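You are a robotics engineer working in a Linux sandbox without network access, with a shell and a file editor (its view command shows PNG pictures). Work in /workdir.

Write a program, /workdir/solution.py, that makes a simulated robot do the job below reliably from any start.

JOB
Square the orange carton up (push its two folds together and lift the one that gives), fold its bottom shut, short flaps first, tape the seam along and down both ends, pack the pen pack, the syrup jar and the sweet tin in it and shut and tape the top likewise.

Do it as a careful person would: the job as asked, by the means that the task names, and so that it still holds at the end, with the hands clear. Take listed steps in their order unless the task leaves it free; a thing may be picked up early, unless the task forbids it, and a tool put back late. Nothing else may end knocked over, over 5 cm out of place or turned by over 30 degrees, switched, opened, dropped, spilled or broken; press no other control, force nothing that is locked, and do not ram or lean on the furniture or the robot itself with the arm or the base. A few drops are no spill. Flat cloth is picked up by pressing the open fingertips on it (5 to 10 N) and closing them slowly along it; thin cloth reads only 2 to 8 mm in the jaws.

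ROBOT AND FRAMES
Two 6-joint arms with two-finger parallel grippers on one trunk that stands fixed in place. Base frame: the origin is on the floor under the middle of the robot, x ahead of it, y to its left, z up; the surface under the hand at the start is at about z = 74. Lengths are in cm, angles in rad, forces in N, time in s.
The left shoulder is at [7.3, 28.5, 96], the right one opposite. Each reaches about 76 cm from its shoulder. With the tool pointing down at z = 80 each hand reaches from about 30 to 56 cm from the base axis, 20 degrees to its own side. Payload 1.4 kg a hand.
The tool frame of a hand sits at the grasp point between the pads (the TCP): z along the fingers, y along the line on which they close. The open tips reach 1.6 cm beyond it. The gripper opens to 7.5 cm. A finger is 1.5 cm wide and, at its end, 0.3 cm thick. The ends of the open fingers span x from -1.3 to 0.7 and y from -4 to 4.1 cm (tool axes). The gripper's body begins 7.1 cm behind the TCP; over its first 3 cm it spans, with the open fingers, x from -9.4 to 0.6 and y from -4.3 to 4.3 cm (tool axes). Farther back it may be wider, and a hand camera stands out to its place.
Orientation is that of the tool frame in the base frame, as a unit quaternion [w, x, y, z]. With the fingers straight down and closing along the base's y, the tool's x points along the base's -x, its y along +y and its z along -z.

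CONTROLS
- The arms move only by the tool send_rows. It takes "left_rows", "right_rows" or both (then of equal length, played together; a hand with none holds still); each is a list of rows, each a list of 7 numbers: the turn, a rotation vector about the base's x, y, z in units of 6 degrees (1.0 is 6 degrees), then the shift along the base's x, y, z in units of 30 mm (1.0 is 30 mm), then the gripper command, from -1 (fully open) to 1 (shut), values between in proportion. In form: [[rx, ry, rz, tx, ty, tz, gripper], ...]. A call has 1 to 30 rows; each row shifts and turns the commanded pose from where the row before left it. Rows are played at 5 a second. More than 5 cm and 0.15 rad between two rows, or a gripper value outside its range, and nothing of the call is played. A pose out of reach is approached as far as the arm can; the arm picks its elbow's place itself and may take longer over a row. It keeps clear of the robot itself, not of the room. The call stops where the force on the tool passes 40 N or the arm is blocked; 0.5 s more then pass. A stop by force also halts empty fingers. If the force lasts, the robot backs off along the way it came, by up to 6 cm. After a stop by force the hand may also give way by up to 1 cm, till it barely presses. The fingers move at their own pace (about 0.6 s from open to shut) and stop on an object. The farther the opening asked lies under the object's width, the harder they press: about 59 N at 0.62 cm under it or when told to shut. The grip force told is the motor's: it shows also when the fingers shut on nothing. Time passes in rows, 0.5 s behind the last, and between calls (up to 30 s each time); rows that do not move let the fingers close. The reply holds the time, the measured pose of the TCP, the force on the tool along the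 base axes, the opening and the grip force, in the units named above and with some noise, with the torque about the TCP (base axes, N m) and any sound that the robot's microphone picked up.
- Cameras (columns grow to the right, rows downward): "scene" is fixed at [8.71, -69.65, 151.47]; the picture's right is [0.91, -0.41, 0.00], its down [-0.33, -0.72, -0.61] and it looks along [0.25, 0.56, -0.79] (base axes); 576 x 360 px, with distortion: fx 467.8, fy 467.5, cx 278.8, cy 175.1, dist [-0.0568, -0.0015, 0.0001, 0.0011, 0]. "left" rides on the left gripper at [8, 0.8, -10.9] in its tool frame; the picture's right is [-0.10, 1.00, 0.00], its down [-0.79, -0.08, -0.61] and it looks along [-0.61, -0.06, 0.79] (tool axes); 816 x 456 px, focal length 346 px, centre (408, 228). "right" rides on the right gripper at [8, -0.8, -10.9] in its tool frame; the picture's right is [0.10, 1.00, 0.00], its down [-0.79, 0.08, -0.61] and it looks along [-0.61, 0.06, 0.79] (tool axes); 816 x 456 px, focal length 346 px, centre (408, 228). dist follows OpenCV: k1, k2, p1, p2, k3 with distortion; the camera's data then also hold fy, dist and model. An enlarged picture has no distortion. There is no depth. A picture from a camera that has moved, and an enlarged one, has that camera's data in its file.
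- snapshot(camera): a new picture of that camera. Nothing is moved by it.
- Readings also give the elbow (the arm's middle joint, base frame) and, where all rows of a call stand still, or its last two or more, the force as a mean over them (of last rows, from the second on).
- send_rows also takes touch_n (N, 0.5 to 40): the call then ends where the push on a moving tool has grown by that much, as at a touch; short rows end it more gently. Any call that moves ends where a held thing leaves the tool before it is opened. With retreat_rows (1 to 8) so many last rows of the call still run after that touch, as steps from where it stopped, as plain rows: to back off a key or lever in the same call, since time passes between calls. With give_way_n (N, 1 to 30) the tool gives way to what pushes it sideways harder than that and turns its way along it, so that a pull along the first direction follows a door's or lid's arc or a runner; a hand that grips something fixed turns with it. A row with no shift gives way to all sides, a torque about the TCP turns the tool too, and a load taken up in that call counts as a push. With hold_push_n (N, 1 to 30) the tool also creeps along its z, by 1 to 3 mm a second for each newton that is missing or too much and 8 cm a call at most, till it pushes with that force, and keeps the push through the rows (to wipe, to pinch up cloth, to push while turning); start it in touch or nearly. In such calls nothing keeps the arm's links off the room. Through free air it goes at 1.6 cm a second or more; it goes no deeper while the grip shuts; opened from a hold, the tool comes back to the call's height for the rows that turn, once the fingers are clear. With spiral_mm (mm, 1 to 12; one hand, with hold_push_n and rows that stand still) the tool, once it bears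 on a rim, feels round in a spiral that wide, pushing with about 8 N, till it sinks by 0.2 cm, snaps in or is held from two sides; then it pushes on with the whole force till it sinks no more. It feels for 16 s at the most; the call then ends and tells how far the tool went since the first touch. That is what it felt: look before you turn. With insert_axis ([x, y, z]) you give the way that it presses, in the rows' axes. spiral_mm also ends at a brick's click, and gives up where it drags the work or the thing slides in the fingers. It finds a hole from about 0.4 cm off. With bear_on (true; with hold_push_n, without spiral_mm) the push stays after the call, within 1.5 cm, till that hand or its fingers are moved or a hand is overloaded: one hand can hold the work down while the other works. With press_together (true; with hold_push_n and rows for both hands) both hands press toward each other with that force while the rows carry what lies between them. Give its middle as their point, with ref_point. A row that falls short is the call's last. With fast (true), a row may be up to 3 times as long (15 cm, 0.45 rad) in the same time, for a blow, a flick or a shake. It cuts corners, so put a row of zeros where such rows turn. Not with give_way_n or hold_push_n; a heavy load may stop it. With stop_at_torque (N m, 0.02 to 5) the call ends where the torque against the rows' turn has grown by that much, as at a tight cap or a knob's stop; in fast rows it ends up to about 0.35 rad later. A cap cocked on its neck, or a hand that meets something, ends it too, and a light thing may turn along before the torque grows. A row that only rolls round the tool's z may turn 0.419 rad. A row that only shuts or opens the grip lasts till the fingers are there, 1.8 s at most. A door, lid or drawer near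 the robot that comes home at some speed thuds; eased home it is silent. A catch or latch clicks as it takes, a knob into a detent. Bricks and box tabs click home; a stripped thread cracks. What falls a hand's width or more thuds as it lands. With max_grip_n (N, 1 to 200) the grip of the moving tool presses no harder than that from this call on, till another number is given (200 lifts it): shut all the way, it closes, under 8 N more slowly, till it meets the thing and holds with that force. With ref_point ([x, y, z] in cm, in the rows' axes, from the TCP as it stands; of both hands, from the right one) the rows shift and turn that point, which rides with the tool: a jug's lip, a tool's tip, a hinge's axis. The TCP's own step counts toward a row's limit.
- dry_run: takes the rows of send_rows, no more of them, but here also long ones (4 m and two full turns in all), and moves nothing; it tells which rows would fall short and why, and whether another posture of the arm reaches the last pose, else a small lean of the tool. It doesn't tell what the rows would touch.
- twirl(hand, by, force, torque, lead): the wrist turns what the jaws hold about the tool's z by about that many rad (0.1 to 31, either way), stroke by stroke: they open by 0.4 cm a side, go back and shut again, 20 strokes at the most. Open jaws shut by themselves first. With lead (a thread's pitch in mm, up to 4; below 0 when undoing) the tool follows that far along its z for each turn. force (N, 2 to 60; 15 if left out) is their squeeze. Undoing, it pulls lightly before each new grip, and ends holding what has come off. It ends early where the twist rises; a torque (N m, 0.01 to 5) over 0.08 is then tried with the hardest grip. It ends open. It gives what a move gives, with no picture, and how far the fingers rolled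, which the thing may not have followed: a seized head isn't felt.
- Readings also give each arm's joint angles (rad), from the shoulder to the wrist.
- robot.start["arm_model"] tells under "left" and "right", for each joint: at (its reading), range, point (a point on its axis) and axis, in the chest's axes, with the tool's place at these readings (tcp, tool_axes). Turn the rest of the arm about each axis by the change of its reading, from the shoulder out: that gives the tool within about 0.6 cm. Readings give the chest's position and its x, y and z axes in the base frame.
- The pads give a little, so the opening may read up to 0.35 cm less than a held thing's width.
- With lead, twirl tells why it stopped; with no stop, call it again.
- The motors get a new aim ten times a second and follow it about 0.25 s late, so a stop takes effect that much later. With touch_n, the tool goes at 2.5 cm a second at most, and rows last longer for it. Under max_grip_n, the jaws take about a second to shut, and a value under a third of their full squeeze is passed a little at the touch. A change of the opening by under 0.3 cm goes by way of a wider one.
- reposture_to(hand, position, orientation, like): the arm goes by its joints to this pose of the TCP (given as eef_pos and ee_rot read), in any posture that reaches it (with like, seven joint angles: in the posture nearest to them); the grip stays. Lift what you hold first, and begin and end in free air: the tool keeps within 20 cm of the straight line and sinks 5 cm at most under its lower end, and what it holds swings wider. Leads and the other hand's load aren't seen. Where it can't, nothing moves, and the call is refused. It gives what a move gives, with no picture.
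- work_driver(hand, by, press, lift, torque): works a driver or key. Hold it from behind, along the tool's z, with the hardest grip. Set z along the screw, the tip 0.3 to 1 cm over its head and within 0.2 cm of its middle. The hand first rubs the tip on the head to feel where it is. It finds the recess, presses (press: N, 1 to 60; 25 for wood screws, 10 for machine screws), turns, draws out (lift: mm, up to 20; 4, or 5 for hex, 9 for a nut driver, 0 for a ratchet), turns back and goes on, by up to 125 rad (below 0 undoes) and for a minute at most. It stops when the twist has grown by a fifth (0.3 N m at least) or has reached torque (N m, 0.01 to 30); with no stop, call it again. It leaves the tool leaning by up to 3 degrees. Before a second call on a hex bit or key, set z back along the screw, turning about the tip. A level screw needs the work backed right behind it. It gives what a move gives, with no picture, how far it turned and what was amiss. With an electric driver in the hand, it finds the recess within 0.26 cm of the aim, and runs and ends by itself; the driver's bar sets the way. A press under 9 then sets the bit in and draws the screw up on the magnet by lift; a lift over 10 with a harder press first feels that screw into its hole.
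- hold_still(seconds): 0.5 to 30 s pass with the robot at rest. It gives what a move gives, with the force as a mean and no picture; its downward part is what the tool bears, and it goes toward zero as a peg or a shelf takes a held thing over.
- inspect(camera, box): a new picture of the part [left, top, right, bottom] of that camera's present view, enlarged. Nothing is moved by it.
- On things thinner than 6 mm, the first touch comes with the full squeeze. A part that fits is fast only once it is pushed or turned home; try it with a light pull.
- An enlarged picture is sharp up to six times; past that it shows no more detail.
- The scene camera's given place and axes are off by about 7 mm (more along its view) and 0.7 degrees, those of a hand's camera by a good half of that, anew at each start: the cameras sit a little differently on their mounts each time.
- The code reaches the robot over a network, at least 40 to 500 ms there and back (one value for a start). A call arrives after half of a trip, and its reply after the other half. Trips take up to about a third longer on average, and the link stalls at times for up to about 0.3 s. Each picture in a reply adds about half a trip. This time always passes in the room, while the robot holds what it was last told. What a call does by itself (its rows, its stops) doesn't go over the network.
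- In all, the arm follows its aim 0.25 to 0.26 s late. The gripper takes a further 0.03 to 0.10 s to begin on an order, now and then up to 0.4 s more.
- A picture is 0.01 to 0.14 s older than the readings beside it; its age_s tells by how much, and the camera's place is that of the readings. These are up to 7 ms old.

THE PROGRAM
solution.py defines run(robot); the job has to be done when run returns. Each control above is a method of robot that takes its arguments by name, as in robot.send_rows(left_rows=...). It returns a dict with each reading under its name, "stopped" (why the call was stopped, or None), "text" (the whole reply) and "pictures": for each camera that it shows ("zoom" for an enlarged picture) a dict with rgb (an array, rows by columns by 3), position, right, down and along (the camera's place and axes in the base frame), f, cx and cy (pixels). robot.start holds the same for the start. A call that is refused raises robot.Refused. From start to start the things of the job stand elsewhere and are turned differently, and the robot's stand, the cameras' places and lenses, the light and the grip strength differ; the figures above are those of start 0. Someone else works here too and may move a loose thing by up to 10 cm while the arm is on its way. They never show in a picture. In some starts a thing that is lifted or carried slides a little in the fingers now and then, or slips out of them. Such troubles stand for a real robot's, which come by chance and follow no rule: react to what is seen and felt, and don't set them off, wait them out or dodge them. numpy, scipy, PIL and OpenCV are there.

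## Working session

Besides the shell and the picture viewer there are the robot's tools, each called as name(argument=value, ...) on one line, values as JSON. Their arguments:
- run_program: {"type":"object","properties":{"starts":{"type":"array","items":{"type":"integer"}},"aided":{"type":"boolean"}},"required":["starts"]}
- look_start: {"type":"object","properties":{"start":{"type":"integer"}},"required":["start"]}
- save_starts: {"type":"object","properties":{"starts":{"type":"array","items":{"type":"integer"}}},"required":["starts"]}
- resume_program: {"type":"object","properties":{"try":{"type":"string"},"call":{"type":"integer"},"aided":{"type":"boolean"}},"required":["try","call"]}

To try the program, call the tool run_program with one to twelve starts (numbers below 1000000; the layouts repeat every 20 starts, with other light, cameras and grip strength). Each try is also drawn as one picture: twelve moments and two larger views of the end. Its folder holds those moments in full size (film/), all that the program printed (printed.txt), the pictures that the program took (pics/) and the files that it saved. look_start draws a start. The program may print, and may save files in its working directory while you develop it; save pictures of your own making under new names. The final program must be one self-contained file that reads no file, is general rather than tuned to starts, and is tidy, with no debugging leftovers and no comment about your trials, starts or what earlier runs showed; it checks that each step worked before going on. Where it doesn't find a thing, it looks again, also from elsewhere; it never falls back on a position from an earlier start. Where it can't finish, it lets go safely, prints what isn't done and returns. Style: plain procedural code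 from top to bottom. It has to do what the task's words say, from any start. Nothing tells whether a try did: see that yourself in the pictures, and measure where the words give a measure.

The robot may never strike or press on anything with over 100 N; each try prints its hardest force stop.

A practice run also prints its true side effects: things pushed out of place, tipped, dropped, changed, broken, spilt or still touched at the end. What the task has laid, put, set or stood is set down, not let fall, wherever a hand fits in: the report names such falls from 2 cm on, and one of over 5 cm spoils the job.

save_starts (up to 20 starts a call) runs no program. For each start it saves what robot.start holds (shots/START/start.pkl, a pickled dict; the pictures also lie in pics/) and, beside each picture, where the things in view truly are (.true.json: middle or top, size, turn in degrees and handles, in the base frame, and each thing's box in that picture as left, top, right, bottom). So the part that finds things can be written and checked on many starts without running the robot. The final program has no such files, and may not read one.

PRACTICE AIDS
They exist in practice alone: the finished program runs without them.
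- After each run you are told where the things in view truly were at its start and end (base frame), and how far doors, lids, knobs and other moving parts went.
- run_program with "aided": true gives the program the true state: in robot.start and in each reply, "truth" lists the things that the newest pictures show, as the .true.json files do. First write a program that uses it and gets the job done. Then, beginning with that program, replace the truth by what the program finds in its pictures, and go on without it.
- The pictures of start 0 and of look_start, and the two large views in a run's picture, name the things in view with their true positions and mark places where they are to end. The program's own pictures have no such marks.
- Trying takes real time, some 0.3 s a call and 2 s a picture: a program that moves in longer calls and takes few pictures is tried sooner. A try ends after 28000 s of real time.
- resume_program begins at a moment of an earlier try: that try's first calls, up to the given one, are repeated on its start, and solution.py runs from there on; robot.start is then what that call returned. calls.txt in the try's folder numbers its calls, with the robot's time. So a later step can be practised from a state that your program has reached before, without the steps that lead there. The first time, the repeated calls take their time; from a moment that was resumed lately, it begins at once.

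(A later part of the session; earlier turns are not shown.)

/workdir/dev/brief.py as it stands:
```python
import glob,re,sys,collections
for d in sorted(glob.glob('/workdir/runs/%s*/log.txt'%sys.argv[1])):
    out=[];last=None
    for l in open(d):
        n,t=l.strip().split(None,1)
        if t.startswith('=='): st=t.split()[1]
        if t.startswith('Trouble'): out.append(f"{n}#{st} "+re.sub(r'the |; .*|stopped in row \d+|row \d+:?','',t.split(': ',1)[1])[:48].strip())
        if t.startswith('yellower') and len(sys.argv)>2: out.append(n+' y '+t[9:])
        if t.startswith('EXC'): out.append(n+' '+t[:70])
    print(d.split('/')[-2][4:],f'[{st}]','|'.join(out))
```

run_program(starts=[60,61,64,65,66,71,72,75,76,77,78,79], aided=true)

```text
start 60: the program ran to its end; ended at 1725 s after 982 calls; force stops 0; side effects: kit carton front top is still touched; picture: runs/090_start60/film.png
truly, at the start (base frame, cm): orange carton middle [31.5, -17.5, 74.2], turned -90.0 degrees; pen pack middle [38.4, 0.1, 75.1], turned -3.0 degrees; orange carton inside top [26.5, -17.5, 81.8], turned -90.0 degrees; syrup jar middle [19.3, 6.8, 75.9], turned 12.0 degrees; sweet tin middle [32.1, 18.5, 75.4], turned 17.0 degrees; orange carton left bottom flap middle [22.5, -14.5, 74.8], turned to 0.0 degrees (shut 90.0, open 0.0); orange carton left wall middle [31.5, -14.5, 74.8], turned to 2.0 degrees (shut 90.0, open 0.0); orange carton front bottom flap middle [22.1, -17.5, 74.2], turned to 0.0 degrees (shut 90.0, open 0.0); orange carton left top flap middle [40.5, -14.5, 74.8], turned to 0.0 degrees (shut 90.0, open 0.0); orange carton back wall middle [31.5, -32.5, 75.1], turned to 178.0 degrees (shut 90.0, open 0.0); orange carton front top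 flap middle [40.9, -17.5, 74.2], turned to 0.0 degrees (shut 90.0, open 0.0); orange carton back bottom flap middle [22.1, -32.5, 75.1], turned to 0.0 degrees (shut 90.0, open 0.0); orange carton right wall middle [31.5, -35.5, 74.4], turned to 2.0 degrees (shut 90.0, open 0.0); orange carton right bottom flap middle [22.5, -35.5, 74.4], turned to -0.0 degrees (shut 90.0, open 0.0); orange carton back top flap middle [40.9, -32.5, 75.1], turned to 0.0 degrees (shut 90.0, open 0.0); orange carton right top flap middle [40.5, -35.5, 74.4], turned to -0.0 degrees (shut 90.0, open 0.0)
truly, at the end (base frame, cm): orange carton middle [43.5, 8.3, 79.7], turned -28.0 degrees; pen pack middle [41.1, -3.2, 76.1], turned -25.0 degrees; orange carton front top flap middle [43.8, 8.8, 89.1], turned to -5.8 degrees (shut 90.0, open 0.0); orange carton left top flap middle [34.3, 4.7, 85.3], turned to 87.3 degrees (shut 90.0, open 0.0); orange carton right top flap middle [46.4, -1.9, 85.3], turned to 87.1 degrees (shut 90.0, open 0.0); orange carton back top flap middle [37.2, -5.4, 89.5], turned to 1.4 degrees (shut 90.0, open 0.0); orange carton left wall middle [30.8, 6.2, 79.9], turned to 87.4 degrees (shut 90.0, open 0.0); orange carton right wall middle [49.7, -3.6, 79.9], turned to 87.4 degrees (shut 90.0, open 0.0); orange carton back wall middle [37.0, -5.7, 80.1], turned to 92.6 degrees (shut 90.0, open 0.0); orange carton back bottom flap middle [38.7, -2.4, 74.3], turned to 88.7 degrees (shut 90.0, open 0.0); leaflet middle [66.4, -25.0, 87.3], turned -90.0 degrees; mandarin middle [88.5, -20.5, 92.4]; red tape gun middle [37.8, -44.6, 76.9], turned 47.0 degrees
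truly, parts that move: orange carton left bottom flap turns from 90 (shut) to 0 (open) degrees: 0 at the start, -0.5 to 172 on the way, 89.7 at the end; orange carton left wall turns from 90 (shut) to 0 (open) degrees: 2 at the start, 2 to 132 on the way, 87.4 at the end; orange carton front bottom flap turns from 90 (shut) to 0 (open) degrees: 0 at the start, -7.6 to 90.4 on the way, 88.7 at the end; orange carton left top flap turns from 90 (shut) to 0 (open) degrees: 0 at the start, -1.5 to 168.1 on the way, 87.3 at the end; orange carton back wall turns from 90 (shut) to 0 (open) degrees: 178 at the start, 48 to 178 on the way, 92.6 at the end; orange carton front top flap turns from 90 (shut) to 0 (open) degrees: 0 at the start, -7.1 to 5.7 on the way, -5.8 at the end; orange carton back bottom flap turns from 90 (shut) to 0 (open) degrees: 0 at the start, -1.8 to 90.3 on the way, 88.7 at the end; orange carton right wall turns from 90 (shut) to 0 (open) degrees: 2 at the start, 2 to 132 on the way, 87.4 at the end

start 61: the program ran to its end; ended at 843 s after 498 calls; force stops 0; side effects: none; picture: runs/090_start61/film.png
truly, at the start (base frame, cm): orange carton middle [40.6, -15.3, 74.2], turned -101.0 degrees; pen pack middle [53.8, 8.3, 75.1], turned -105.0 degrees; orange carton inside top [35.7, -14.3, 81.8], turned -101.0 degrees; syrup jar middle [54.1, 28.2, 75.9], turned 59.0 degrees; sweet tin middle [42.8, 4.9, 75.4], turned -177.0 degrees; orange carton left bottom flap middle [32.3, -10.6, 74.8], turned to 0.0 degrees (shut 90.0, open 0.0); orange carton front bottom flap middle [31.4, -13.5, 74.2], turned to 0.0 degrees (shut 90.0, open 0.0); orange carton left wall middle [41.1, -12.3, 74.8], turned to 2.0 degrees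 (shut 90.0, open 0.0); orange carton back bottom flap middle [28.5, -28.2, 75.1], turned to 0.0 degrees (shut 90.0, open 0.0); orange carton right bottom flap middle [28.4, -31.3, 74.4], turned to -0.0 degrees (shut 90.0, open 0.0); orange carton back wall middle [37.8, -30.0, 75.1], turned to 178.0 degrees (shut 90.0, open 0.0); orange carton right wall middle [37.2, -33.0, 74.4], turned to 2.0 degrees (shut 90.0, open 0.0); orange carton left top flap middle [50.0, -14.0, 74.8], turned to 0.0 degrees (shut 90.0, open 0.0); orange carton front top flap middle [49.8, -17.0, 74.2], turned to 0.0 degrees (shut 90.0, open 0.0); orange carton back top flap middle [47.0, -31.7, 75.1], turned to 0.0 degrees (shut 90.0, open 0.0); orange carton right top flap middle [46.0, -34.6, 74.4], turned to -0.0 degrees (shut 90.0, open 0.0)
truly, at the end (base frame, cm): orange carton middle [45.8, 9.1, 79.7], turned -33.0 degrees; syrup jar middle [54.8, 28.8, 76.3], turned 29.0 degrees; red tape gun middle [47.6, -56.3, 76.9], turned 23.0 degrees; orange carton left top flap middle [36.2, 6.3, 84.9], turned to 90.8 degrees (shut 90.0, open 0.0); orange carton left wall middle [32.9, 8.2, 79.7], turned to 87.4 degrees (shut 90.0, open 0.0); orange carton front top flap middle [43.7, 5.9, 85.3], turned to 89.9 degrees (shut 90.0, open 0.0); orange carton back top flap middle [40.1, -1.0, 85.3], turned to 90.2 degrees (shut 90.0, open 0.0); orange carton back wall middle [38.1, -4.2, 79.7], turned to 92.6 degrees (shut 90.0, open 0.0); orange carton right wall middle [51.0, -3.3, 79.7], turned to 87.4 degrees (shut 90.0, open 0.0)
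truly, parts that move: orange carton left bottom flap turns from 90 (shut) to 0 (open) degrees: 0 at the start, -1.9 to 172 on the way, 89.7 at the end; orange carton front bottom flap turns from 90 (shut) to 0 (open) degrees: 0 at the start, -7.1 to 90.3 on the way, 90 at the end; orange carton left wall turns from 90 (shut) to 0 (open) degrees: 2 at the start, 2 to 130.5 on the way, 87.4 at the end; orange carton back bottom flap turns from 90 (shut) to 0 (open) degrees: 0 at the start, -0.5 to 90.4 on the way, 90 at the end; orange carton right bottom flap turns from 90 (shut) to 0 (open) degrees: -0 at the start, -0 to 172 on the way, 89.7 at the end; orange carton back wall turns from 90 (shut) to 0 (open) degrees: 178 at the start, 49.5 to 178 on the way, 92.6 at the end; orange carton right wall turns from 90 (shut) to 0 (open) degrees: 2 at the start, 2 to 130.5 on the way, 87.4 at the end; orange carton left top flap turns from 90 (shut) to 0 (open) degrees: 0 at the start, -1.1 to 171.7 on the way, 90.8 at the end

start 64: the program ran to its end; ended at 909 s after 524 calls; force stops 0; side effects: none; picture: runs/090_start64/film.png
truly, at the start (base frame, cm): orange carton middle [39.0, -9.3, 74.2], turned -95.0 degrees; pen pack middle [37.7, 11.9, 75.1], turned -137.0 degrees; orange carton inside top [34.1, -8.8, 81.8], turned -95.0 degrees; syrup jar middle [63.6, 18.1, 75.9], turned -62.0 degrees; sweet tin middle [55.0, 23.4, 75.4], turned 67.0 degrees; orange carton front bottom flap middle [29.7, -8.5, 74.2], turned to 0.0 degrees (shut 90.0, open 0.0); orange carton left bottom flap middle [30.3, -5.5, 74.8], turned to 0.0 degrees (shut 90.0, open 0.0); orange carton back bottom flap middle [28.4, -23.4, 75.1], turned to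 0.0 degrees (shut 90.0, open 0.0); orange carton left wall middle [39.3, -6.2, 74.8], turned to 2.0 degrees (shut 90.0, open 0.0); orange carton back wall middle [37.8, -24.2, 75.1], turned to 178.0 degrees (shut 90.0, open 0.0); orange carton right bottom flap middle [28.6, -26.4, 74.4], turned to -0.0 degrees (shut 90.0, open 0.0); orange carton right wall middle [37.5, -27.2, 74.4], turned to 2.0 degrees (shut 90.0, open 0.0); orange carton left top flap middle [48.2, -7.0, 74.8], turned to 0.0 degrees (shut 90.0, open 0.0); orange carton front top flap middle [48.4, -10.0, 74.2], turned to 0.0 degrees (shut 90.0, open 0.0); orange carton back top flap middle [47.1, -25.0, 75.1], turned to 0.0 degrees (shut 90.0, open 0.0); orange carton right top flap middle [46.5, -27.9, 74.4], turned to -0.0 degrees (shut 90.0, open 0.0)
truly, at the end (base frame, cm): orange carton middle [44.2, 9.0, 79.7], turned -25.0 degrees; red tape gun middle [47.1, -52.9, 76.9], turned 25.0 degrees; orange carton left top flap middle [35.0, 5.0, 84.9], turned to 90.6 degrees (shut 90.0, open 0.0); orange carton left wall middle [31.5, 6.5, 79.7], turned to 87.4 degrees (shut 90.0, open 0.0); orange carton front top flap middle [42.5, 5.5, 85.3], turned to 90.3 degrees (shut 90.0, open 0.0); orange carton back top flap middle [39.8, -1.7, 85.3], turned to 90.1 degrees (shut 90.0, open 0.0); orange carton right top flap middle [47.3, -1.2, 84.8], turned to 91.5 degrees (shut 90.0, open 0.0); orange carton back wall middle [38.1, -5.2, 79.7], turned to 92.6 degrees (shut 90.0, open 0.0); orange carton back bottom flap middle [39.8, -1.7, 74.2], turned to 90.0 degrees (shut 90.0, open 0.0); orange carton right wall middle [50.8, -2.7, 79.7], turned to 87.4 degrees (shut 90.0, open 0.0)
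truly, parts that move: orange carton front bottom flap turns from 90 (shut) to 0 (open) degrees: 0 at the start, -7.6 to 90.4 on the way, 90 at the end; orange carton left bottom flap turns from 90 (shut) to 0 (open) degrees: 0 at the start, -2 to 172 on the way, 89.7 at the end; orange carton back bottom flap turns from 90 (shut) to 0 (open) degrees: 0 at the start, -2.1 to 90.3 on the way, 90 at the end; orange carton left wall turns from 90 (shut) to 0 (open) degrees: 2 at the start, 2 to 132.7 on the way, 87.4 at the end; orange carton back wall turns from 90 (shut) to 0 (open) degrees: 178 at the start, 47.3 to 178 on the way, 92.6 at the end; orange carton right bottom flap turns from 90 (shut) to 0 (open) degrees: -0 at the start, -0 to 172 on the way, 89.7 at the end; orange carton right wall turns from 90 (shut) to 0 (open) degrees: 2 at the start, 2 to 132.7 on the way, 87.4 at the end; orange carton left top flap turns from 90 (shut) to 0 (open) degrees: 0 at the start, -1.5 to 172 on the way, 90.6 at the end

start 65: the program ran to its end; ended at 1009 s after 559 calls; force stops 0; side effects: none; picture: runs/090_start65/film.png
truly, at the start (base frame, cm): orange carton middle [48.9, -13.7, 74.2], turned -81.0 degrees; pen pack middle [61.1, 6.4, 75.1], turned -178.0 degrees; orange carton inside top [44.0, -14.5, 81.8], turned -81.0 degrees; syrup jar middle [50.7, 20.3, 75.9], turned 130.0 degrees; sweet tin middle [47.5, 2.7, 75.4], turned -25.0 degrees; orange carton back bottom flap middle [42.1, -30.0, 75.1], turned to 0.0 degrees (shut 90.0, open 0.0); orange carton front bottom flap middle [39.7, -15.2, 74.2], turned to 0.0 degrees (shut 90.0, open 0.0); orange carton left bottom flap middle [39.6, -12.2, 74.8], turned to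 0.0 degrees (shut 90.0, open 0.0); orange carton back wall middle [51.3, -28.5, 75.1], turned to 178.0 degrees (shut 90.0, open 0.0); orange carton left wall middle [48.5, -10.7, 74.8], turned to 2.0 degrees (shut 90.0, open 0.0); orange carton back top flap middle [60.6, -27.0, 75.1], turned to 0.0 degrees (shut 90.0, open 0.0); orange carton front top flap middle [58.2, -12.2, 74.2], turned to 0.0 degrees (shut 90.0, open 0.0); orange carton left top flap middle [57.3, -9.3, 74.8], turned to 0.0 degrees (shut 90.0, open 0.0); red tape gun middle [47.9, -56.4, 76.9], turned -21.0 degrees; leaflet middle [79.1, -20.9, 87.3], turned -99.0 degrees
truly, at the end (base frame, cm): orange carton middle [44.1, 8.0, 79.7], turned -27.0 degrees; red tape gun middle [48.4, -56.8, 76.9], turned -21.0 degrees; orange carton left top flap middle [34.8, 4.2, 84.9], turned to 90.0 degrees (shut 90.0, open 0.0); orange carton left wall middle [31.4, 5.8, 79.7], turned to 87.4 degrees (shut 90.0, open 0.0); orange carton front top flap middle [42.4, 4.6, 85.3], turned to 90.3 degrees (shut 90.0, open 0.0); orange carton back top flap middle [39.4, -2.6, 85.3], turned to 90.2 degrees (shut 90.0, open 0.0); orange carton back wall middle [37.7, -6.0, 79.7], turned to 92.6 degrees (shut 90.0, open 0.0); orange carton right wall middle [50.4, -3.9, 79.7], turned to 87.4 degrees (shut 90.0, open 0.0)
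truly, parts that move: orange carton back bottom flap turns from 90 (shut) to 0 (open) degrees: 0 at the start, -0.1 to 90.4 on the way, 90 at the end; orange carton front bottom flap turns from 90 (shut) to 0 (open) degrees: 0 at the start, -7.4 to 90.4 on the way, 90.1 at the end; orange carton left bottom flap turns from 90 (shut) to 0 (open) degrees: 0 at the start, -1.4 to 172 on the way, 89.7 at the end; orange carton back wall turns from 90 (shut) to 0 (open) degrees: 178 at the start, 46.8 to 178 on the way, 92.6 at the end; orange carton left wall turns from 90 (shut) to 0 (open) degrees: 2 at the start, 2 to 133.2 on the way, 87.4 at the end; orange carton back top flap turns from 90 (shut) to 0 (open) degrees: 0 at the start, -4.6 to 90.4 on the way, 90.2 at the end; orange carton front top flap turns from 90 (shut) to 0 (open) degrees: 0 at the start, -6.7 to 90.3 on the way, 90.3 at the end; orange carton left top flap turns from 90 (shut) to 0 (open) degrees: 0 at the start, -1.5 to 167.4 on the way, 90 at the end

start 66: the program ran to its end; ended at 2016 s after 1024 calls; force stops 0; side effects: kit carton front top is still touched; picture: runs/090_start66/film.png
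truly, at the start (base frame, cm): orange carton middle [42.8, -22.3, 74.2], turned -102.0 degrees; pen pack middle [59.3, 13.6, 75.1], turned -83.0 degrees; orange carton inside top [37.9, -21.3, 81.8], turned -102.0 degrees; syrup jar middle [34.2, 9.0, 75.9], turned 12.0 degrees; sweet tin middle [57.2, -6.3, 75.4], turned -74.0 degrees; orange carton back wall middle [39.5, -37.0, 75.1], turned to 178.0 degrees (shut 90.0, open 0.0); orange carton back bottom flap middle [30.4, -35.0, 75.1], turned to 0.0 degrees (shut 90.0, open 0.0); orange carton back top flap middle [48.7, -39.0, 75.1], turned to 0.0 degrees (shut 90.0, open 0.0); orange carton front bottom flap middle [33.6, -20.3, 74.2], turned to 0.0 degrees (shut 90.0, open 0.0); orange carton left wall middle [43.4, -19.4, 74.8], turned to 2.0 degrees (shut 90.0, open 0.0); orange carton left bottom flap middle [34.6, -17.5, 74.8], turned to 0.0 degrees (shut 90.0, open 0.0); orange carton front top flap middle [51.9, -24.4, 74.2], turned to 0.0 degrees (shut 90.0, open 0.0); orange carton left top flap middle [52.2, -21.3, 74.8], turned to 0.0 degrees (shut 90.0, open 0.0); red tape gun middle [53.7, -62.3, 76.9], turned 29.0 degrees
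truly, at the end (base frame, cm): orange carton middle [43.6, 9.1, 79.7], turned -28.0 degrees; pen pack middle [40.8, -1.2, 76.2], turned 151.0 degrees; syrup jar middle [42.3, 5.1, 76.2], turned -75.0 degrees; sweet tin middle [48.4, 0.8, 77.4], turned 154.0 degrees; orange carton front top flap middle [44.0, 9.8, 89.1], turned to -5.9 degrees (shut 90.0, open 0.0); orange carton left top flap middle [34.4, 5.8, 85.4], turned to 87.4 degrees (shut 90.0, open 0.0); orange carton right top flap middle [46.4, -1.0, 85.4], turned to 87.1 degrees (shut 90.0, open 0.0); orange carton back top flap middle [37.1, -4.3, 89.7], turned to 1.3 degrees (shut 90.0, open 0.0); orange carton left wall middle [30.9, 7.3, 80.0], turned to 87.4 degrees (shut 90.0, open 0.0); orange carton right wall middle [49.7, -2.8, 80.0], turned to 87.4 degrees (shut 90.0, open 0.0); orange carton front bottom flap middle [41.7, 5.6, 74.2], turned to 87.9 degrees (shut 90.0, open 0.0); orange carton back wall middle [36.9, -4.7, 80.3], turned to 92.6 degrees (shut 90.0, open 0.0); orange carton right bottom flap middle [46.2, -1.3, 74.8], turned to 89.6 degrees (shut 90.0, open 0.0); orange carton back bottom flap middle [38.6, -1.5, 74.5], turned to 87.8 degrees (shut 90.0, open 0.0); red tape gun middle [38.5, -45.4, 76.9], turned 50.0 degrees; leaflet middle [82.2, -31.7, 87.3], turned -91.0 degrees
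truly, parts that move: orange carton back wall turns from 90 (shut) to 0 (open) degrees: 178 at the start, 47.9 to 178 on the way, 92.6 at the end; orange carton back bottom flap turns from 90 (shut) to 0 (open) degrees: 0 at the start, -2.8 to 90.3 on the way, 87.8 at the end; orange carton back top flap turns from 90 (shut) to 0 (open) degrees: 0 at the start, -0.4 to 2 on the way, 1.3 at the end; orange carton front bottom flap turns from 90 (shut) to 0 (open) degrees: 0 at the start, -8 to 90.4 on the way, 87.9 at the end; orange carton left wall turns from 90 (shut) to 0 (open) degrees: 2 at the start, 2 to 132.1 on the way, 87.4 at the end; orange carton left bottom flap turns from 90 (shut) to 0 (open) degrees: 0 at the start, -4.1 to 172 on the way, 89.6 at the end; orange carton front top flap turns from 90 (shut) to 0 (open) degrees: 0 at the start, -7.6 to 4.9 on the way, -5.9 at the end; orange carton left top flap turns from 90 (shut) to 0 (open) degrees: 0 at the start, -1.5 to 163.6 on the way, 87.4 at the end

start 71: the program ran to its end; ended at 863 s after 494 calls; force stops 0; side effects: none; picture: runs/090_start71/film.png
truly, at the start (base frame, cm): pen pack middle [34.4, 14.6, 75.1], turned -39.0 degrees; orange carton inside top [38.2, -14.5, 81.8], turned -72.0 degrees; syrup jar middle [37.4, 3.3, 75.9], turned -159.0 degrees; sweet tin middle [56.1, 9.8, 75.4], turned -67.0 degrees; orange carton left bottom flap middle [33.5, -12.8, 74.8], turned to 0.0 degrees (shut 90.0, open 0.0); orange carton front bottom flap middle [34.0, -15.8, 74.2], turned to 0.0 degrees (shut 90.0, open 0.0); orange carton left wall middle [42.0, -10.1, 74.8], turned to 2.0 degrees (shut 90.0, open 0.0); orange carton back bottom flap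 middle [38.6, -30.1, 75.1], turned to 0.0 degrees (shut 90.0, open 0.0); orange carton back wall middle [47.5, -27.2, 75.1], turned to 178.0 degrees (shut 90.0, open 0.0); orange carton left top flap middle [50.6, -7.4, 74.8], turned to 0.0 degrees (shut 90.0, open 0.0); orange carton front top flap middle [51.9, -10.1, 74.2], turned to 0.0 degrees (shut 90.0, open 0.0); orange carton back top flap middle [56.4, -24.4, 75.1], turned to 0.0 degrees (shut 90.0, open 0.0)
truly, at the end (base frame, cm): orange carton middle [43.9, 9.0, 79.7], turned -30.0 degrees; red tape gun middle [47.3, -54.5, 76.9], turned 12.0 degrees; orange carton left top flap middle [34.5, 5.8, 84.8], turned to 91.2 degrees (shut 90.0, open 0.0); orange carton left wall middle [31.1, 7.5, 79.7], turned to 87.4 degrees (shut 90.0, open 0.0); orange carton front top flap middle [42.0, 5.7, 85.3], turned to 90.3 degrees (shut 90.0, open 0.0); orange carton back top flap middle [38.7, -1.3, 85.3], turned to 90.2 degrees (shut 90.0, open 0.0); orange carton right top flap middle [46.2, -1.4, 84.8], turned to 91.9 degrees (shut 90.0, open 0.0); orange carton back wall middle [36.8, -4.6, 79.7], turned to 92.6 degrees (shut 90.0, open 0.0); orange carton right wall middle [49.6, -3.2, 79.7], turned to 87.4 degrees (shut 90.0, open 0.0)
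truly, parts that move: orange carton left bottom flap turns from 90 (shut) to 0 (open) degrees: 0 at the start, -0.2 to 172 on the way, 89.7 at the end; orange carton front bottom flap turns from 90 (shut) to 0 (open) degrees: 0 at the start, -8.5 to 90.4 on the way, 90 at the end; orange carton left wall turns from 90 (shut) to 0 (open) degrees: 2 at the start, 2 to 131.4 on the way, 87.4 at the end; orange carton back bottom flap turns from 90 (shut) to 0 (open) degrees: 0 at the start, -0.1 to 90.3 on the way, 90 at the end; orange carton back wall turns from 90 (shut) to 0 (open) degrees: 178 at the start, 48.6 to 178 on the way, 92.6 at the end; orange carton left top flap turns from 90 (shut) to 0 (open) degrees: 0 at the start, -1.5 to 172 on the way, 91.2 at the end; orange carton front top flap turns from 90 (shut) to 0 (open) degrees: 0 at the start, -7.6 to 90.3 on the way, 90.3 at the end; orange carton back top flap turns from 90 (shut) to 0 (open) degrees: 0 at the start, -0.2 to 90.4 on the way, 90.2 at the end

start 72: the program ran to its end; ended at 1058 s after 542 calls; force stops 0; side effects: none; picture: runs/090_start72/film.png
truly, at the start (base frame, cm): orange carton middle [38.5, -15.9, 74.2], turned -87.0 degrees; pen pack middle [54.8, 3.8, 75.1], turned 80.0 degrees; orange carton inside top [33.5, -16.2, 81.8], turned -87.0 degrees; syrup jar middle [29.9, 9.2, 75.9], turned 95.0 degrees; sweet tin middle [37.8, 4.5, 75.4], turned 136.0 degrees; orange carton back wall middle [39.2, -30.9, 75.1], turned to 178.0 degrees (shut 90.0, open 0.0); orange carton back bottom flap middle [29.9, -31.4, 75.1], turned to 0.0 degrees (shut 90.0, open 0.0); orange carton right wall middle [39.4, -33.9, 74.4], turned to 2.0 degrees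 (shut 90.0, open 0.0); orange carton right bottom flap middle [30.4, -34.4, 74.4], turned to -0.0 degrees (shut 90.0, open 0.0); orange carton front bottom flap middle [29.1, -16.4, 74.2], turned to 0.0 degrees (shut 90.0, open 0.0); orange carton left wall middle [38.3, -12.9, 74.8], turned to 2.0 degrees (shut 90.0, open 0.0); orange carton left bottom flap middle [29.3, -13.4, 74.8], turned to 0.0 degrees (shut 90.0, open 0.0); orange carton back top flap middle [48.6, -30.4, 75.1], turned to 0.0 degrees (shut 90.0, open 0.0); orange carton right top flap middle [48.4, -33.5, 74.4], turned to -0.0 degrees (shut 90.0, open 0.0); orange carton front top flap middle [47.8, -15.5, 74.2], turned to 0.0 degrees (shut 90.0, open 0.0); orange carton left top flap middle [47.3, -12.5, 74.8], turned to 0.0 degrees (shut 90.0, open 0.0)
truly, at the end (base frame, cm): orange carton middle [44.6, 10.0, 79.7], turned -33.0 degrees; red tape gun middle [50.9, -61.4, 76.9], turned 2.0 degrees; orange carton left top flap middle [35.0, 7.2, 84.9], turned to 90.3 degrees (shut 90.0, open 0.0); orange carton left wall middle [31.7, 9.1, 79.7], turned to 87.4 degrees (shut 90.0, open 0.0); orange carton front top flap middle [42.5, 6.8, 85.3], turned to 90.3 degrees (shut 90.0, open 0.0); orange carton back top flap middle [38.9, -0.1, 85.3], turned to 90.2 degrees (shut 90.0, open 0.0); orange carton right top flap middle [46.4, -0.5, 84.8], turned to 91.7 degrees (shut 90.0, open 0.0); orange carton back wall middle [36.8, -3.3, 79.7], turned to 92.6 degrees (shut 90.0, open 0.0); leaflet middle [70.6, -27.7, 87.3], turned -91.0 degrees; orange carton right wall middle [49.7, -2.5, 79.7], turned to 87.4 degrees (shut 90.0, open 0.0); orange carton right bottom flap middle [46.4,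 -0.5, 74.5], turned to 89.7 degrees (shut 90.0, open 0.0)
truly, parts that move: orange carton back wall turns from 90 (shut) to 0 (open) degrees: 178 at the start, 50.4 to 178 on the way, 92.6 at the end; orange carton back bottom flap turns from 90 (shut) to 0 (open) degrees: 0 at the start, 0 to 90.3 on the way, 90 at the end; orange carton right wall turns from 90 (shut) to 0 (open) degrees: 2 at the start, 2 to 129.6 on the way, 87.4 at the end; orange carton right bottom flap turns from 90 (shut) to 0 (open) degrees: -0 at the start, -0 to 166.9 on the way, 89.7 at the end; orange carton front bottom flap turns from 90 (shut) to 0 (open) degrees: 0 at the start, -8.2 to 90.4 on the way, 90 at the end; orange carton left wall turns from 90 (shut) to 0 (open) degrees: 2 at the start, 2 to 129.6 on the way, 87.4 at the end; orange carton left bottom flap turns from 90 (shut) to 0 (open) degrees: 0 at the start, -0.5 to 172 on the way, 89.7 at the end; orange carton back top flap turns from 90 (shut) to 0 (open) degrees: 0 at the start, -1.2 to 90.4 on the way, 90.2 at the end

start 75: the program ran to its end; ended at 936 s after 529 calls; force stops 0; side effects: none; picture: runs/090_start75/film.png
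truly, at the start (base frame, cm): pen pack middle [51.6, -5.0, 75.1], turned -53.0 degrees; orange carton inside top [29.7, -31.8, 81.8], turned -64.0 degrees; syrup jar middle [41.9, 6.8, 75.9], turned -102.0 degrees; sweet tin middle [31.1, -4.8, 75.4], turned 78.0 degrees; orange carton back bottom flap middle [32.2, -47.2, 75.1], turned to 0.0 degrees (shut 90.0, open 0.0); orange carton back wall middle [40.7, -43.2, 75.1], turned to 178.0 degrees (shut 90.0, open 0.0); orange carton front bottom flap middle [25.7, -33.7, 74.2], turned to 0.0 degrees (shut 90.0, open 0.0); orange carton left bottom flap middle [24.8, -30.8, 74.8], turned to 0.0 degrees (shut 90.0, open 0.0); orange carton left wall middle [32.9, -26.9, 74.8], turned to 2.0 degrees (shut 90.0, open 0.0); orange carton back top flap middle [49.1, -39.1, 75.1], turned to 0.0 degrees (shut 90.0, open 0.0); orange carton front top flap middle [42.6, -25.6, 74.2], turned to 0.0 degrees (shut 90.0, open 0.0); orange carton left top flap middle [41.0, -23.0, 74.8], turned to 0.0 degrees (shut 90.0, open 0.0); red tape gun middle [36.5, -69.1, 76.9], turned 18.0 degrees; leaflet middle [70.1, -37.3, 87.3], turned -98.0 degrees
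truly, at the end (base frame, cm): orange carton middle [43.9, 9.3, 79.7], turned -26.0 degrees; pen pack middle [40.9, -1.6, 75.8], turned -22.0 degrees; red tape gun middle [37.6, -68.6, 76.9], turned 17.0 degrees; orange carton left top flap middle [34.8, 5.4, 84.9], turned to 90.3 degrees (shut 90.0, open 0.0); orange carton left wall middle [31.3, 6.9, 79.7], turned to 87.4 degrees (shut 90.0, open 0.0); orange carton front top flap middle [42.3, 5.8, 85.3], turned to 90.3 degrees (shut 90.0, open 0.0); orange carton back top flap middle [39.5, -1.4, 85.3], turned to 90.1 degrees (shut 90.0, open 0.0); orange carton left bottom flap middle [34.8, 5.4, 74.5], turned to 89.7 degrees (shut 90.0, open 0.0); orange carton right top flap middle [47.0, -0.9, 84.8], turned to 91.4 degrees (shut 90.0, open 0.0); orange carton front bottom flap middle [42.3, 5.8, 74.2], turned to 90.0 degrees (shut 90.0, open 0.0); orange carton back wall middle [37.8, -4.8, 79.7], turned to 92.6 degrees (shut 90.0, open 0.0); orange carton back bottom flap middle [39.5, -1.4, 74.2], turned to 90.0 degrees (shut 90.0, open 0.0); orange carton right wall middle [50.5, -2.5, 79.7], turned to 87.4 degrees (shut 90.0, open 0.0)
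truly, parts that move: orange carton back bottom flap turns from 90 (shut) to 0 (open) degrees: 0 at the start, -0.1 to 90.4 on the way, 90 at the end; orange carton back wall turns from 90 (shut) to 0 (open) degrees: 178 at the start, 46.8 to 178 on the way, 92.6 at the end; orange carton front bottom flap turns from 90 (shut) to 0 (open) degrees: 0 at the start, -7.6 to 90.3 on the way, 90 at the end; orange carton left bottom flap turns from 90 (shut) to 0 (open) degrees: 0 at the start, -0.3 to 172 on the way, 89.7 at the end; orange carton left wall turns from 90 (shut) to 0 (open) degrees: 2 at the start, 2 to 133.2 on the way, 87.4 at the end; orange carton back top flap turns from 90 (shut) to 0 (open) degrees: 0 at the start, -0.3 to 90.4 on the way, 90.1 at the end; orange carton front top flap turns from 90 (shut) to 0 (open) degrees: 0 at the start, -7.3 to 90.3 on the way, 90.3 at the end; orange carton left top flap turns from 90 (shut) to 0 (open) degrees: 0 at the start, -1.5 to 171.9 on the way, 90.3 at the end

start 76: the program ran to its end; ended at 925 s after 538 calls; force stops 0; side effects: none; picture: runs/090_start76/film.png
truly, at the start (base frame, cm): orange carton middle [34.5, -9.1, 74.2], turned -68.0 degrees; pen pack middle [52.4, 9.2, 75.1], turned -21.0 degrees; orange carton inside top [29.9, -10.9, 81.8], turned -68.0 degrees; syrup jar middle [50.7, 30.1, 75.9], turned -62.0 degrees; sweet tin middle [35.9, 9.6, 75.4], turned -127.0 degrees; orange carton back wall middle [40.0, -23.0, 75.1], turned to 178.0 degrees (shut 90.0, open 0.0); orange carton back bottom flap middle [31.3, -26.5, 75.1], turned to 0.0 degrees (shut 90.0, open 0.0); orange carton front bottom flap middle [25.7, -12.6, 74.2], turned to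 0.0 degrees (shut 90.0, open 0.0); orange carton left wall middle [33.4, -6.3, 74.8], turned to 2.0 degrees (shut 90.0, open 0.0); orange carton back top flap middle [48.7, -19.6, 75.1], turned to 0.0 degrees (shut 90.0, open 0.0); orange carton left bottom flap middle [25.0, -9.6, 74.8], turned to 0.0 degrees (shut 90.0, open 0.0); orange carton front top flap middle [43.2, -5.6, 74.2], turned to 0.0 degrees (shut 90.0, open 0.0); orange carton left top flap middle [41.7, -3.0, 74.8], turned to 0.0 degrees (shut 90.0, open 0.0); red tape gun middle [42.1, -50.2, 76.9], turned -15.0 degrees; leaflet middle [73.7, -30.3, 87.3], turned -93.0 degrees
truly, at the end (base frame, cm): orange carton middle [43.8, 8.7, 79.7], turned -24.0 degrees; pen pack middle [41.0, -2.1, 75.8], turned -21.0 degrees; orange carton inside top [40.6, 1.7, 74.8], turned -24.0 degrees; syrup jar middle [43.1, 4.0, 76.4], turned 180.0 degrees; red tape gun middle [42.7, -50.6, 76.9], turned -15.0 degrees; orange carton left top flap middle [34.7, 4.5, 84.9], turned to 90.9 degrees (shut 90.0, open 0.0); orange carton left wall middle [31.2, 5.9, 79.7], turned to 87.4 degrees (shut 90.0, open 0.0); orange carton front top flap middle [42.2, 5.2, 85.3], turned to 90.3 degrees (shut 90.0, open 0.0); orange carton back top flap middle [39.7, -2.1, 85.3], turned to 90.2 degrees (shut 90.0, open 0.0); orange carton right top flap middle [47.1, -1.4, 84.7], turned to 93.8 degrees (shut 90.0, open 0.0); orange carton back wall middle [38.1, -5.6, 79.7], turned to 92.6 degrees (shut 90.0, open 0.0); leaflet middle [73.7, -30.3, 87.3], turned -93.0 degrees; orange carton back bottom flap middle [39.7, -2.1, 74.2], turned to 90.0 degrees (shut 90.0, open 0.0); orange carton right wall middle [50.7, -2.8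, 79.7], turned to 87.4 degrees (shut 90.0, open 0.0); orange carton right bottom flap middle [47.1, -1.4, 74.5], turned to 89.7 degrees (shut 90.0, open 0.0)
truly, parts that move: orange carton back wall turns from 90 (shut) to 0 (open) degrees: 178 at the start, 47.2 to 178 on the way, 92.6 at the end; orange carton back bottom flap turns from 90 (shut) to 0 (open) degrees: 0 at the start, -2.3 to 90.4 on the way, 90 at the end; orange carton front bottom flap turns from 90 (shut) to 0 (open) degrees: 0 at the start, -7.8 to 90.4 on the way, 90 at the end; orange carton left wall turns from 90 (shut) to 0 (open) degrees: 2 at the start, 2 to 132.8 on the way, 87.4 at the end; orange carton back top flap turns from 90 (shut) to 0 (open) degrees: 0 at the start, -0.1 to 90.4 on the way, 90.2 at the end; orange carton left bottom flap turns from 90 (shut) to 0 (open) degrees: 0 at the start, -4.7 to 172 on the way, 89.7 at the end; orange carton front top flap turns from 90 (shut) to 0 (open) degrees: 0 at the start, -7.6 to 90.3 on the way, 90.3 at the end; orange carton left top flap turns from 90 (shut) to 0 (open) degrees: 0 at the start, -1.5 to 172 on the way, 90.9 at the end

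start 77: the program ran to its end; ended at 954 s after 564 calls; force stops 0; side effects: none; picture: runs/090_start77/film.png
truly, at the start (base frame, cm): orange carton middle [36.5, -22.5, 74.2], turned -90.0 degrees; pen pack middle [48.7, 11.1, 75.1], turned 77.0 degrees; orange carton inside top [31.5, -22.5, 81.8], turned -90.0 degrees; syrup jar middle [56.3, -2.2, 75.9], turned 154.0 degrees; sweet tin middle [34.4, 14.1, 75.4], turned 78.0 degrees; orange carton left bottom flap middle [27.5, -19.5, 74.8], turned to 0.0 degrees (shut 90.0, open 0.0); orange carton front bottom flap middle [27.1, -22.5, 74.2], turned to 0.0 degrees (shut 90.0, open 0.0); orange carton left wall middle [36.5, -19.5, 74.8], turned to 2.0 degrees (shut 90.0, open 0.0); orange carton back bottom flap middle [27.1, -37.5, 75.1], turned to 0.0 degrees (shut 90.0, open 0.0); orange carton back wall middle [36.5, -37.5, 75.1], turned to 178.0 degrees (shut 90.0, open 0.0); orange carton left top flap middle [45.5, -19.5, 74.8], turned to 0.0 degrees (shut 90.0, open 0.0); orange carton front top flap middle [45.9, -22.5, 74.2], turned to 0.0 degrees (shut 90.0, open 0.0); orange carton right bottom flap middle [27.5, -40.5, 74.4], turned to -0.0 degrees (shut 90.0, open 0.0); orange carton right wall middle [36.5, -40.5, 74.4], turned to 2.0 degrees (shut 90.0, open 0.0); orange carton back top flap middle [45.9, -37.5, 75.1], turned to 0.0 degrees (shut 90.0, open 0.0); orange carton right top flap middle [45.5, -40.5, 74.4], turned to -0.0 degrees (shut 90.0, open 0.0)
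truly, at the end (base frame, cm): orange carton middle [44.3, 9.4, 79.7], turned -29.0 degrees; syrup jar middle [42.8, 5.1, 76.3], turned 48.0 degrees; red tape gun middle [40.5, -63.9, 76.9], turned 5.0 degrees; orange carton left top flap middle [34.9, 6.0, 84.8], turned to 91.7 degrees (shut 90.0, open 0.0); orange carton left wall middle [31.5, 7.8, 79.7], turned to 87.4 degrees (shut 90.0, open 0.0); orange carton front top flap middle [42.4, 6.1, 85.3], turned to 90.3 degrees (shut 90.0, open 0.0); orange carton back top flap middle [39.2, -1.0, 85.3], turned to 90.2 degrees (shut 90.0, open 0.0); orange carton right top flap middle [46.8, -0.9, 84.8], turned to 91.9 degrees (shut 90.0, open 0.0); orange carton back wall middle [37.4, -4.3, 79.7], turned to 92.6 degrees (shut 90.0, open 0.0); orange carton back bottom flap middle [39.2, -1.0, 74.2], turned to 90.0 degrees (shut 90.0, open 0.0); orange carton right wall middle [50.2, -2.7, 79.7], turned to 87.4 degrees (shut 90.0, open 0.0)
truly, parts that move: orange carton left bottom flap turns from 90 (shut) to 0 (open) degrees: 0 at the start, 0 to 172 on the way, 89.7 at the end; orange carton front bottom flap turns from 90 (shut) to 0 (open) degrees: 0 at the start, -7.9 to 90.4 on the way, 90 at the end; orange carton left wall turns from 90 (shut) to 0 (open) degrees: 2 at the start, 2 to 131.3 on the way, 87.4 at the end; orange carton back bottom flap turns from 90 (shut) to 0 (open) degrees: 0 at the start, 0 to 90.3 on the way, 90 at the end; orange carton back wall turns from 90 (shut) to 0 (open) degrees: 178 at the start, 48.7 to 178 on the way, 92.6 at the end; orange carton left top flap turns from 90 (shut) to 0 (open) degrees: 0 at the start, -1.7 to 172 on the way, 91.7 at the end; orange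 carton front top flap turns from 90 (shut) to 0 (open) degrees: 0 at the start, -7 to 90.4 on the way, 90.3 at the end; orange carton right bottom flap turns from 90 (shut) to 0 (open) degrees: -0 at the start, -0 to 172 on the way, 89.7 at the end

start 78: the program ran to its end; ended at 1718 s after 1168 calls; force stops 0; side effects: kit carton back top is still touched; picture: runs/090_start78/film.png
truly, at the start (base frame, cm): orange carton middle [33.8, -3.1, 74.2], turned -76.0 degrees; pen pack middle [52.5, 2.1, 75.1], turned -57.0 degrees; orange carton inside top [29.0, -4.3, 81.8], turned -76.0 degrees; syrup jar middle [55.7, 31.8, 75.9], turned -92.0 degrees; sweet tin middle [44.6, 18.7, 75.4], turned 117.0 degrees; orange carton back bottom flap middle [28.4, -20.0, 75.1], turned to 0.0 degrees (shut 90.0, open 0.0); orange carton back wall middle [37.5, -17.7, 75.1], turned to 178.0 degrees (shut 90.0, open 0.0); orange carton right bottom flap middle [29.5, -22.8, 74.4], turned to -0.0 degrees (shut 90.0, open 0.0); orange carton right wall middle [38.2, -20.6, 74.4], turned to 2.0 degrees (shut 90.0, open 0.0); orange carton front bottom flap middle [24.7, -5.4, 74.2], turned to 0.0 degrees (shut 90.0, open 0.0); orange carton left bottom flap middle [24.3, -2.4, 74.8], turned to 0.0 degrees (shut 90.0, open 0.0); orange carton left wall middle [33.1, -0.2, 74.8], turned to 2.0 degrees (shut 90.0, open 0.0); orange carton back top flap middle [46.6, -15.4, 75.1], turned to 0.0 degrees (shut 90.0, open 0.0); orange carton front top flap middle [42.9, -0.8, 74.2], turned to 0.0 degrees (shut 90.0, open 0.0); orange carton left top flap middle [41.8, 2.0, 74.8], turned to 0.0 degrees (shut 90.0, open 0.0); red tape gun middle [40.1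, -46.3, 76.9], turned 9.0 degrees
truly, at the end (base frame, cm): orange carton middle [43.8, 10.1, 79.7], turned -18.0 degrees; orange carton back top flap middle [39.7, -4.4, 89.2], turned to 3.0 degrees (shut 90.0, open 0.0); orange carton back wall middle [39.6, -4.7, 79.9], turned to 92.6 degrees (shut 90.0, open 0.0); orange carton front top flap middle [43.7, 10.1, 89.1], turned to 1.5 degrees (shut 90.0, open 0.0); orange carton right top flap middle [48.2, 0.4, 84.7], turned to 93.5 degrees (shut 90.0, open 0.0); orange carton back bottom flap middle [40.8, -1.1, 74.2], turned to 89.5 degrees (shut 90.0, open 0.0); orange carton left top flap middle [33.4, 5.6, 88.3], turned to 30.1 degrees (shut 90.0, open 0.0); orange carton right wall middle [51.8, -0.6, 79.8], turned to 87.4 degrees (shut 90.0, open 0.0); orange carton left wall middle [31.5, 6.0, 79.8], turned to 87.4 degrees (shut 90.0, open 0.0); orange carton front bottom flap middle [42.5, 6.4, 74.2], turned to 89.5 degrees (shut 90.0, open 0.0); red tape gun middle [38.3, -44.3, 76.9], turned 49.0 degrees; leaflet middle [76.0, -16.7, 87.3], turned -92.0 degrees
truly, parts that move: orange carton back bottom flap turns from 90 (shut) to 0 (open) degrees: 0 at the start, -1.5 to 90.4 on the way, 89.5 at the end; orange carton back wall turns from 90 (shut) to 0 (open) degrees: 178 at the start, 48.1 to 178 on the way, 92.6 at the end; orange carton right bottom flap turns from 90 (shut) to 0 (open) degrees: -0 at the start, -0 to 172 on the way, 89.7 at the end; orange carton right wall turns from 90 (shut) to 0 (open) degrees: 2 at the start, 2 to 131.9 on the way, 87.4 at the end; orange carton front bottom flap turns from 90 (shut) to 0 (open) degrees: 0 at the start, -7.9 to 90.4 on the way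, 89.5 at the end; orange carton left bottom flap turns from 90 (shut) to 0 (open) degrees: 0 at the start, -2 to 172 on the way, 89.7 at the end; orange carton left wall turns from 90 (shut) to 0 (open) degrees: 2 at the start, 2 to 131.9 on the way, 87.4 at the end; orange carton back top flap turns from 90 (shut) to 0 (open) degrees: 0 at the start, -1 to 6.7 on the way, 3 at the end

start 79: the program ran to its end; ended at 919 s after 521 calls; force stops 0; side effects: none; picture: runs/090_start79/film.png
truly, at the start (base frame, cm): pen pack middle [52.9, 9.7, 75.1], turned 44.0 degrees; orange carton inside top [28.9, -26.3, 81.8], turned -70.0 degrees; syrup jar middle [43.1, -7.9, 75.9], turned -151.0 degrees; sweet tin middle [33.7, 2.4, 75.4], turned -41.0 degrees; orange carton back wall middle [38.6, -38.7, 75.1], turned to 178.0 degrees (shut 90.0, open 0.0); orange carton right wall middle [39.6, -41.6, 74.4], turned to 2.0 degrees (shut 90.0, open 0.0); orange carton back bottom flap middle [29.7, -41.9, 75.1], turned to 0.0 degrees (shut 90.0, open 0.0); orange carton back top flap middle [47.4, -35.6, 75.1], turned to 0.0 degrees (shut 90.0, open 0.0); orange carton right bottom flap middle [31.1, -44.6, 74.4], turned to -0.0 degrees (shut 90.0, open 0.0); orange carton left wall middle [32.5, -21.8, 74.8], turned to 2.0 degrees (shut 90.0, open 0.0); orange carton front bottom flap middle [24.7, -27.8, 74.2], turned to 0.0 degrees (shut 90.0, open 0.0); orange carton front top flap middle [42.4, -21.4, 74.2], turned to 0.0 degrees (shut 90.0, open 0.0); orange carton left bottom flap middle [24.1, -24.8, 74.8], turned to 0.0 degrees (shut 90.0, open 0.0); orange carton left top flap middle [41.0, -18.7, 74.8], turned to 0.0 degrees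 (shut 90.0, open 0.0); leaflet middle [71.0, -39.1, 87.3], turned -83.0 degrees; red tape gun middle [40.1, -66.9, 76.9], turned 15.0 degrees
truly, at the end (base frame, cm): orange carton middle [44.0, 8.5, 79.7], turned -32.0 degrees; red tape gun middle [40.3, -67.4, 76.9], turned 15.0 degrees; orange carton left top flap middle [34.5, 5.6, 84.9], turned to 90.6 degrees (shut 90.0, open 0.0); orange carton left wall middle [31.2, 7.4, 79.7], turned to 87.4 degrees (shut 90.0, open 0.0); orange carton front top flap middle [42.0, 5.3, 85.3], turned to 90.3 degrees (shut 90.0, open 0.0); orange carton back top flap middle [38.5, -1.6, 85.3], turned to 90.2 degrees (shut 90.0, open 0.0); orange carton right top flap middle [46.0, -1.9, 84.8], turned to 91.4 degrees (shut 90.0, open 0.0); orange carton back wall middle [36.5, -4.9, 79.7], turned to 92.6 degrees (shut 90.0, open 0.0); orange carton right wall middle [49.3, -3.8, 79.7], turned to 87.4 degrees (shut 90.0, open 0.0)
truly, parts that move: orange carton back wall turns from 90 (shut) to 0 (open) degrees: 178 at the start, 46.1 to 178 on the way, 92.6 at the end; orange carton right wall turns from 90 (shut) to 0 (open) degrees: 2 at the start, 2 to 133.9 on the way, 87.4 at the end; orange carton back bottom flap turns from 90 (shut) to 0 (open) degrees: 0 at the start, -1.9 to 90.4 on the way, 90 at the end; orange carton back top flap turns from 90 (shut) to 0 (open) degrees: 0 at the start, 0 to 90.4 on the way, 90.2 at the end; orange carton right bottom flap turns from 90 (shut) to 0 (open) degrees: -0 at the start, -0 to 171.2 on the way, 89.7 at the end; orange carton left wall turns from 90 (shut) to 0 (open) degrees: 2 at the start, 2 to 133.9 on the way, 87.4 at the end; orange carton front bottom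 flap turns from 90 (shut) to 0 (open) degrees: 0 at the start, -8.1 to 90.4 on the way, 90 at the end; orange carton front top flap turns from 90 (shut) to 0 (open) degrees: 0 at the start, -7.8 to 90.3 on the way, 90.3 at the end
```

```bash
cd /workdir; python3 dev/brief.py 090 | cut -c1-520; grep -c "KEEL " runs/090*/log.txt | grep -v ":0" | sed 's/.*start//; s/.log.txt//' | tr '\n' ' '; awk '/== 9/,/== 10/' runs/090_start61/log.txt | grep -v upr | cut -c1-60 | tr '\n' '|'; grep -A8 "KEEL merit" runs/090_start61/log.txt | cut -c1-60| tr '\n' '|'
```

```text
start60 [10] 396#10 fingers did not pinch far flap.|428#10 fingers did not pinch far flap.|460#10 fingers did not pinch far flap.|492#10 fingers did not pinch far flap.|531#10 fingers did not pinch far flap.|563#10 fingers did not pinch far flap.|594#10 fingers did not pinch far flap.|626#10 fingers did not pinch far flap.|658#10 fingers did not pinch far flap.|696#10 fingers did not pinch far flap.|727#10 fingers did not pinch far flap.|758#10 fingers did not pinch far flap.|789#10 fingers did not pinch far flap.|
start61 [end] 
start64 [end] 
start65 [end] 
start66 [10] 407#10 fingers did not pinch far flap.|439#10 fingers did not pinch far flap.|471#10 fingers did not pinch far flap.|510#10 fingers did not pinch far flap.|542#10 fingers did not pinch far flap.|574#10 fingers did not pinch far flap.|613#10 fingers did not pinch far flap.|645#10 fingers did not pinch far flap.|677#10 fingers did not pinch far flap.|716#10 fingers did not pinch far flap.|748#10 fingers did not pinch far flap.|780#10 fingers did not pinch far flap.|818#10 fingers did not pinch far flap.|
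start71 [end] 
start72 [end] 22#1 (left hand): held thing left tool|303#9 (left hand): held thing left tool
start75 [end] 13#1 fingers missed pen pack.
start76 [end] 14#1 (left hand): held thing left tool|315#9 (left hand): held thing left tool
start77 [end] 272#9 fingers missed sweet tin.|300#9 (left hand): held thing left tool
start78 [10] 339#9 syrup jar is not where it was seen.|368#9 fingers missed syrup jar.|457#10 fingers did not get down behind near flap.|493#10 fingers did not get down behind near flap.|606#10 left flap stuck.|643#10 left flap stuck.|680#10 left flap stuck.|724#10 left flap stuck.|761#10 left flap stuck.|798#10 left flap stuck.|835#10 left flap stuck.|872#10 left flap stuck.|909#10 left flap stuck.|946#10 left flap stuck.|983#10 left flap stuck.|1020#10 left flap stuck.|1057#10 left flap stuck.|1094#10 left flap s
start79 [end] 
60:2 61:2 64:2 66:2 78:2 282 == 9 493s 14:34:34|284 tin 57,22 .81 E0.6|287 grip sweet tin 5.04|291 floor 0.49 0|298 tin 50,0 .53 E1.9|300 pen 40,29,1 .82 E0.2|303 grip pen pack 4.44|307 floor 0.38 0|314 pen NOT .49 |316 pen NOT .42 |318 pen 43,-3,-24 .62 E1.2|318 == 10 560s 14:35:53|262 KEEL merit 1|264 jar 54,28 .95 E0.2|266 jar 54,28 .95 E0.2|269 grip syrup jar 4.69|276 jar 55,29 .54 E0.3 T88|278 jar NOT .40 k90  T88 [54.8, 28.8, 76.4] 31.0|280 jar 53,3 .63 k90 E26.0 T88|282 jar NOT .00  T88 [54.8, 28.8, 76.4] 31.0|282 == 9 493s 14:34:34|
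```

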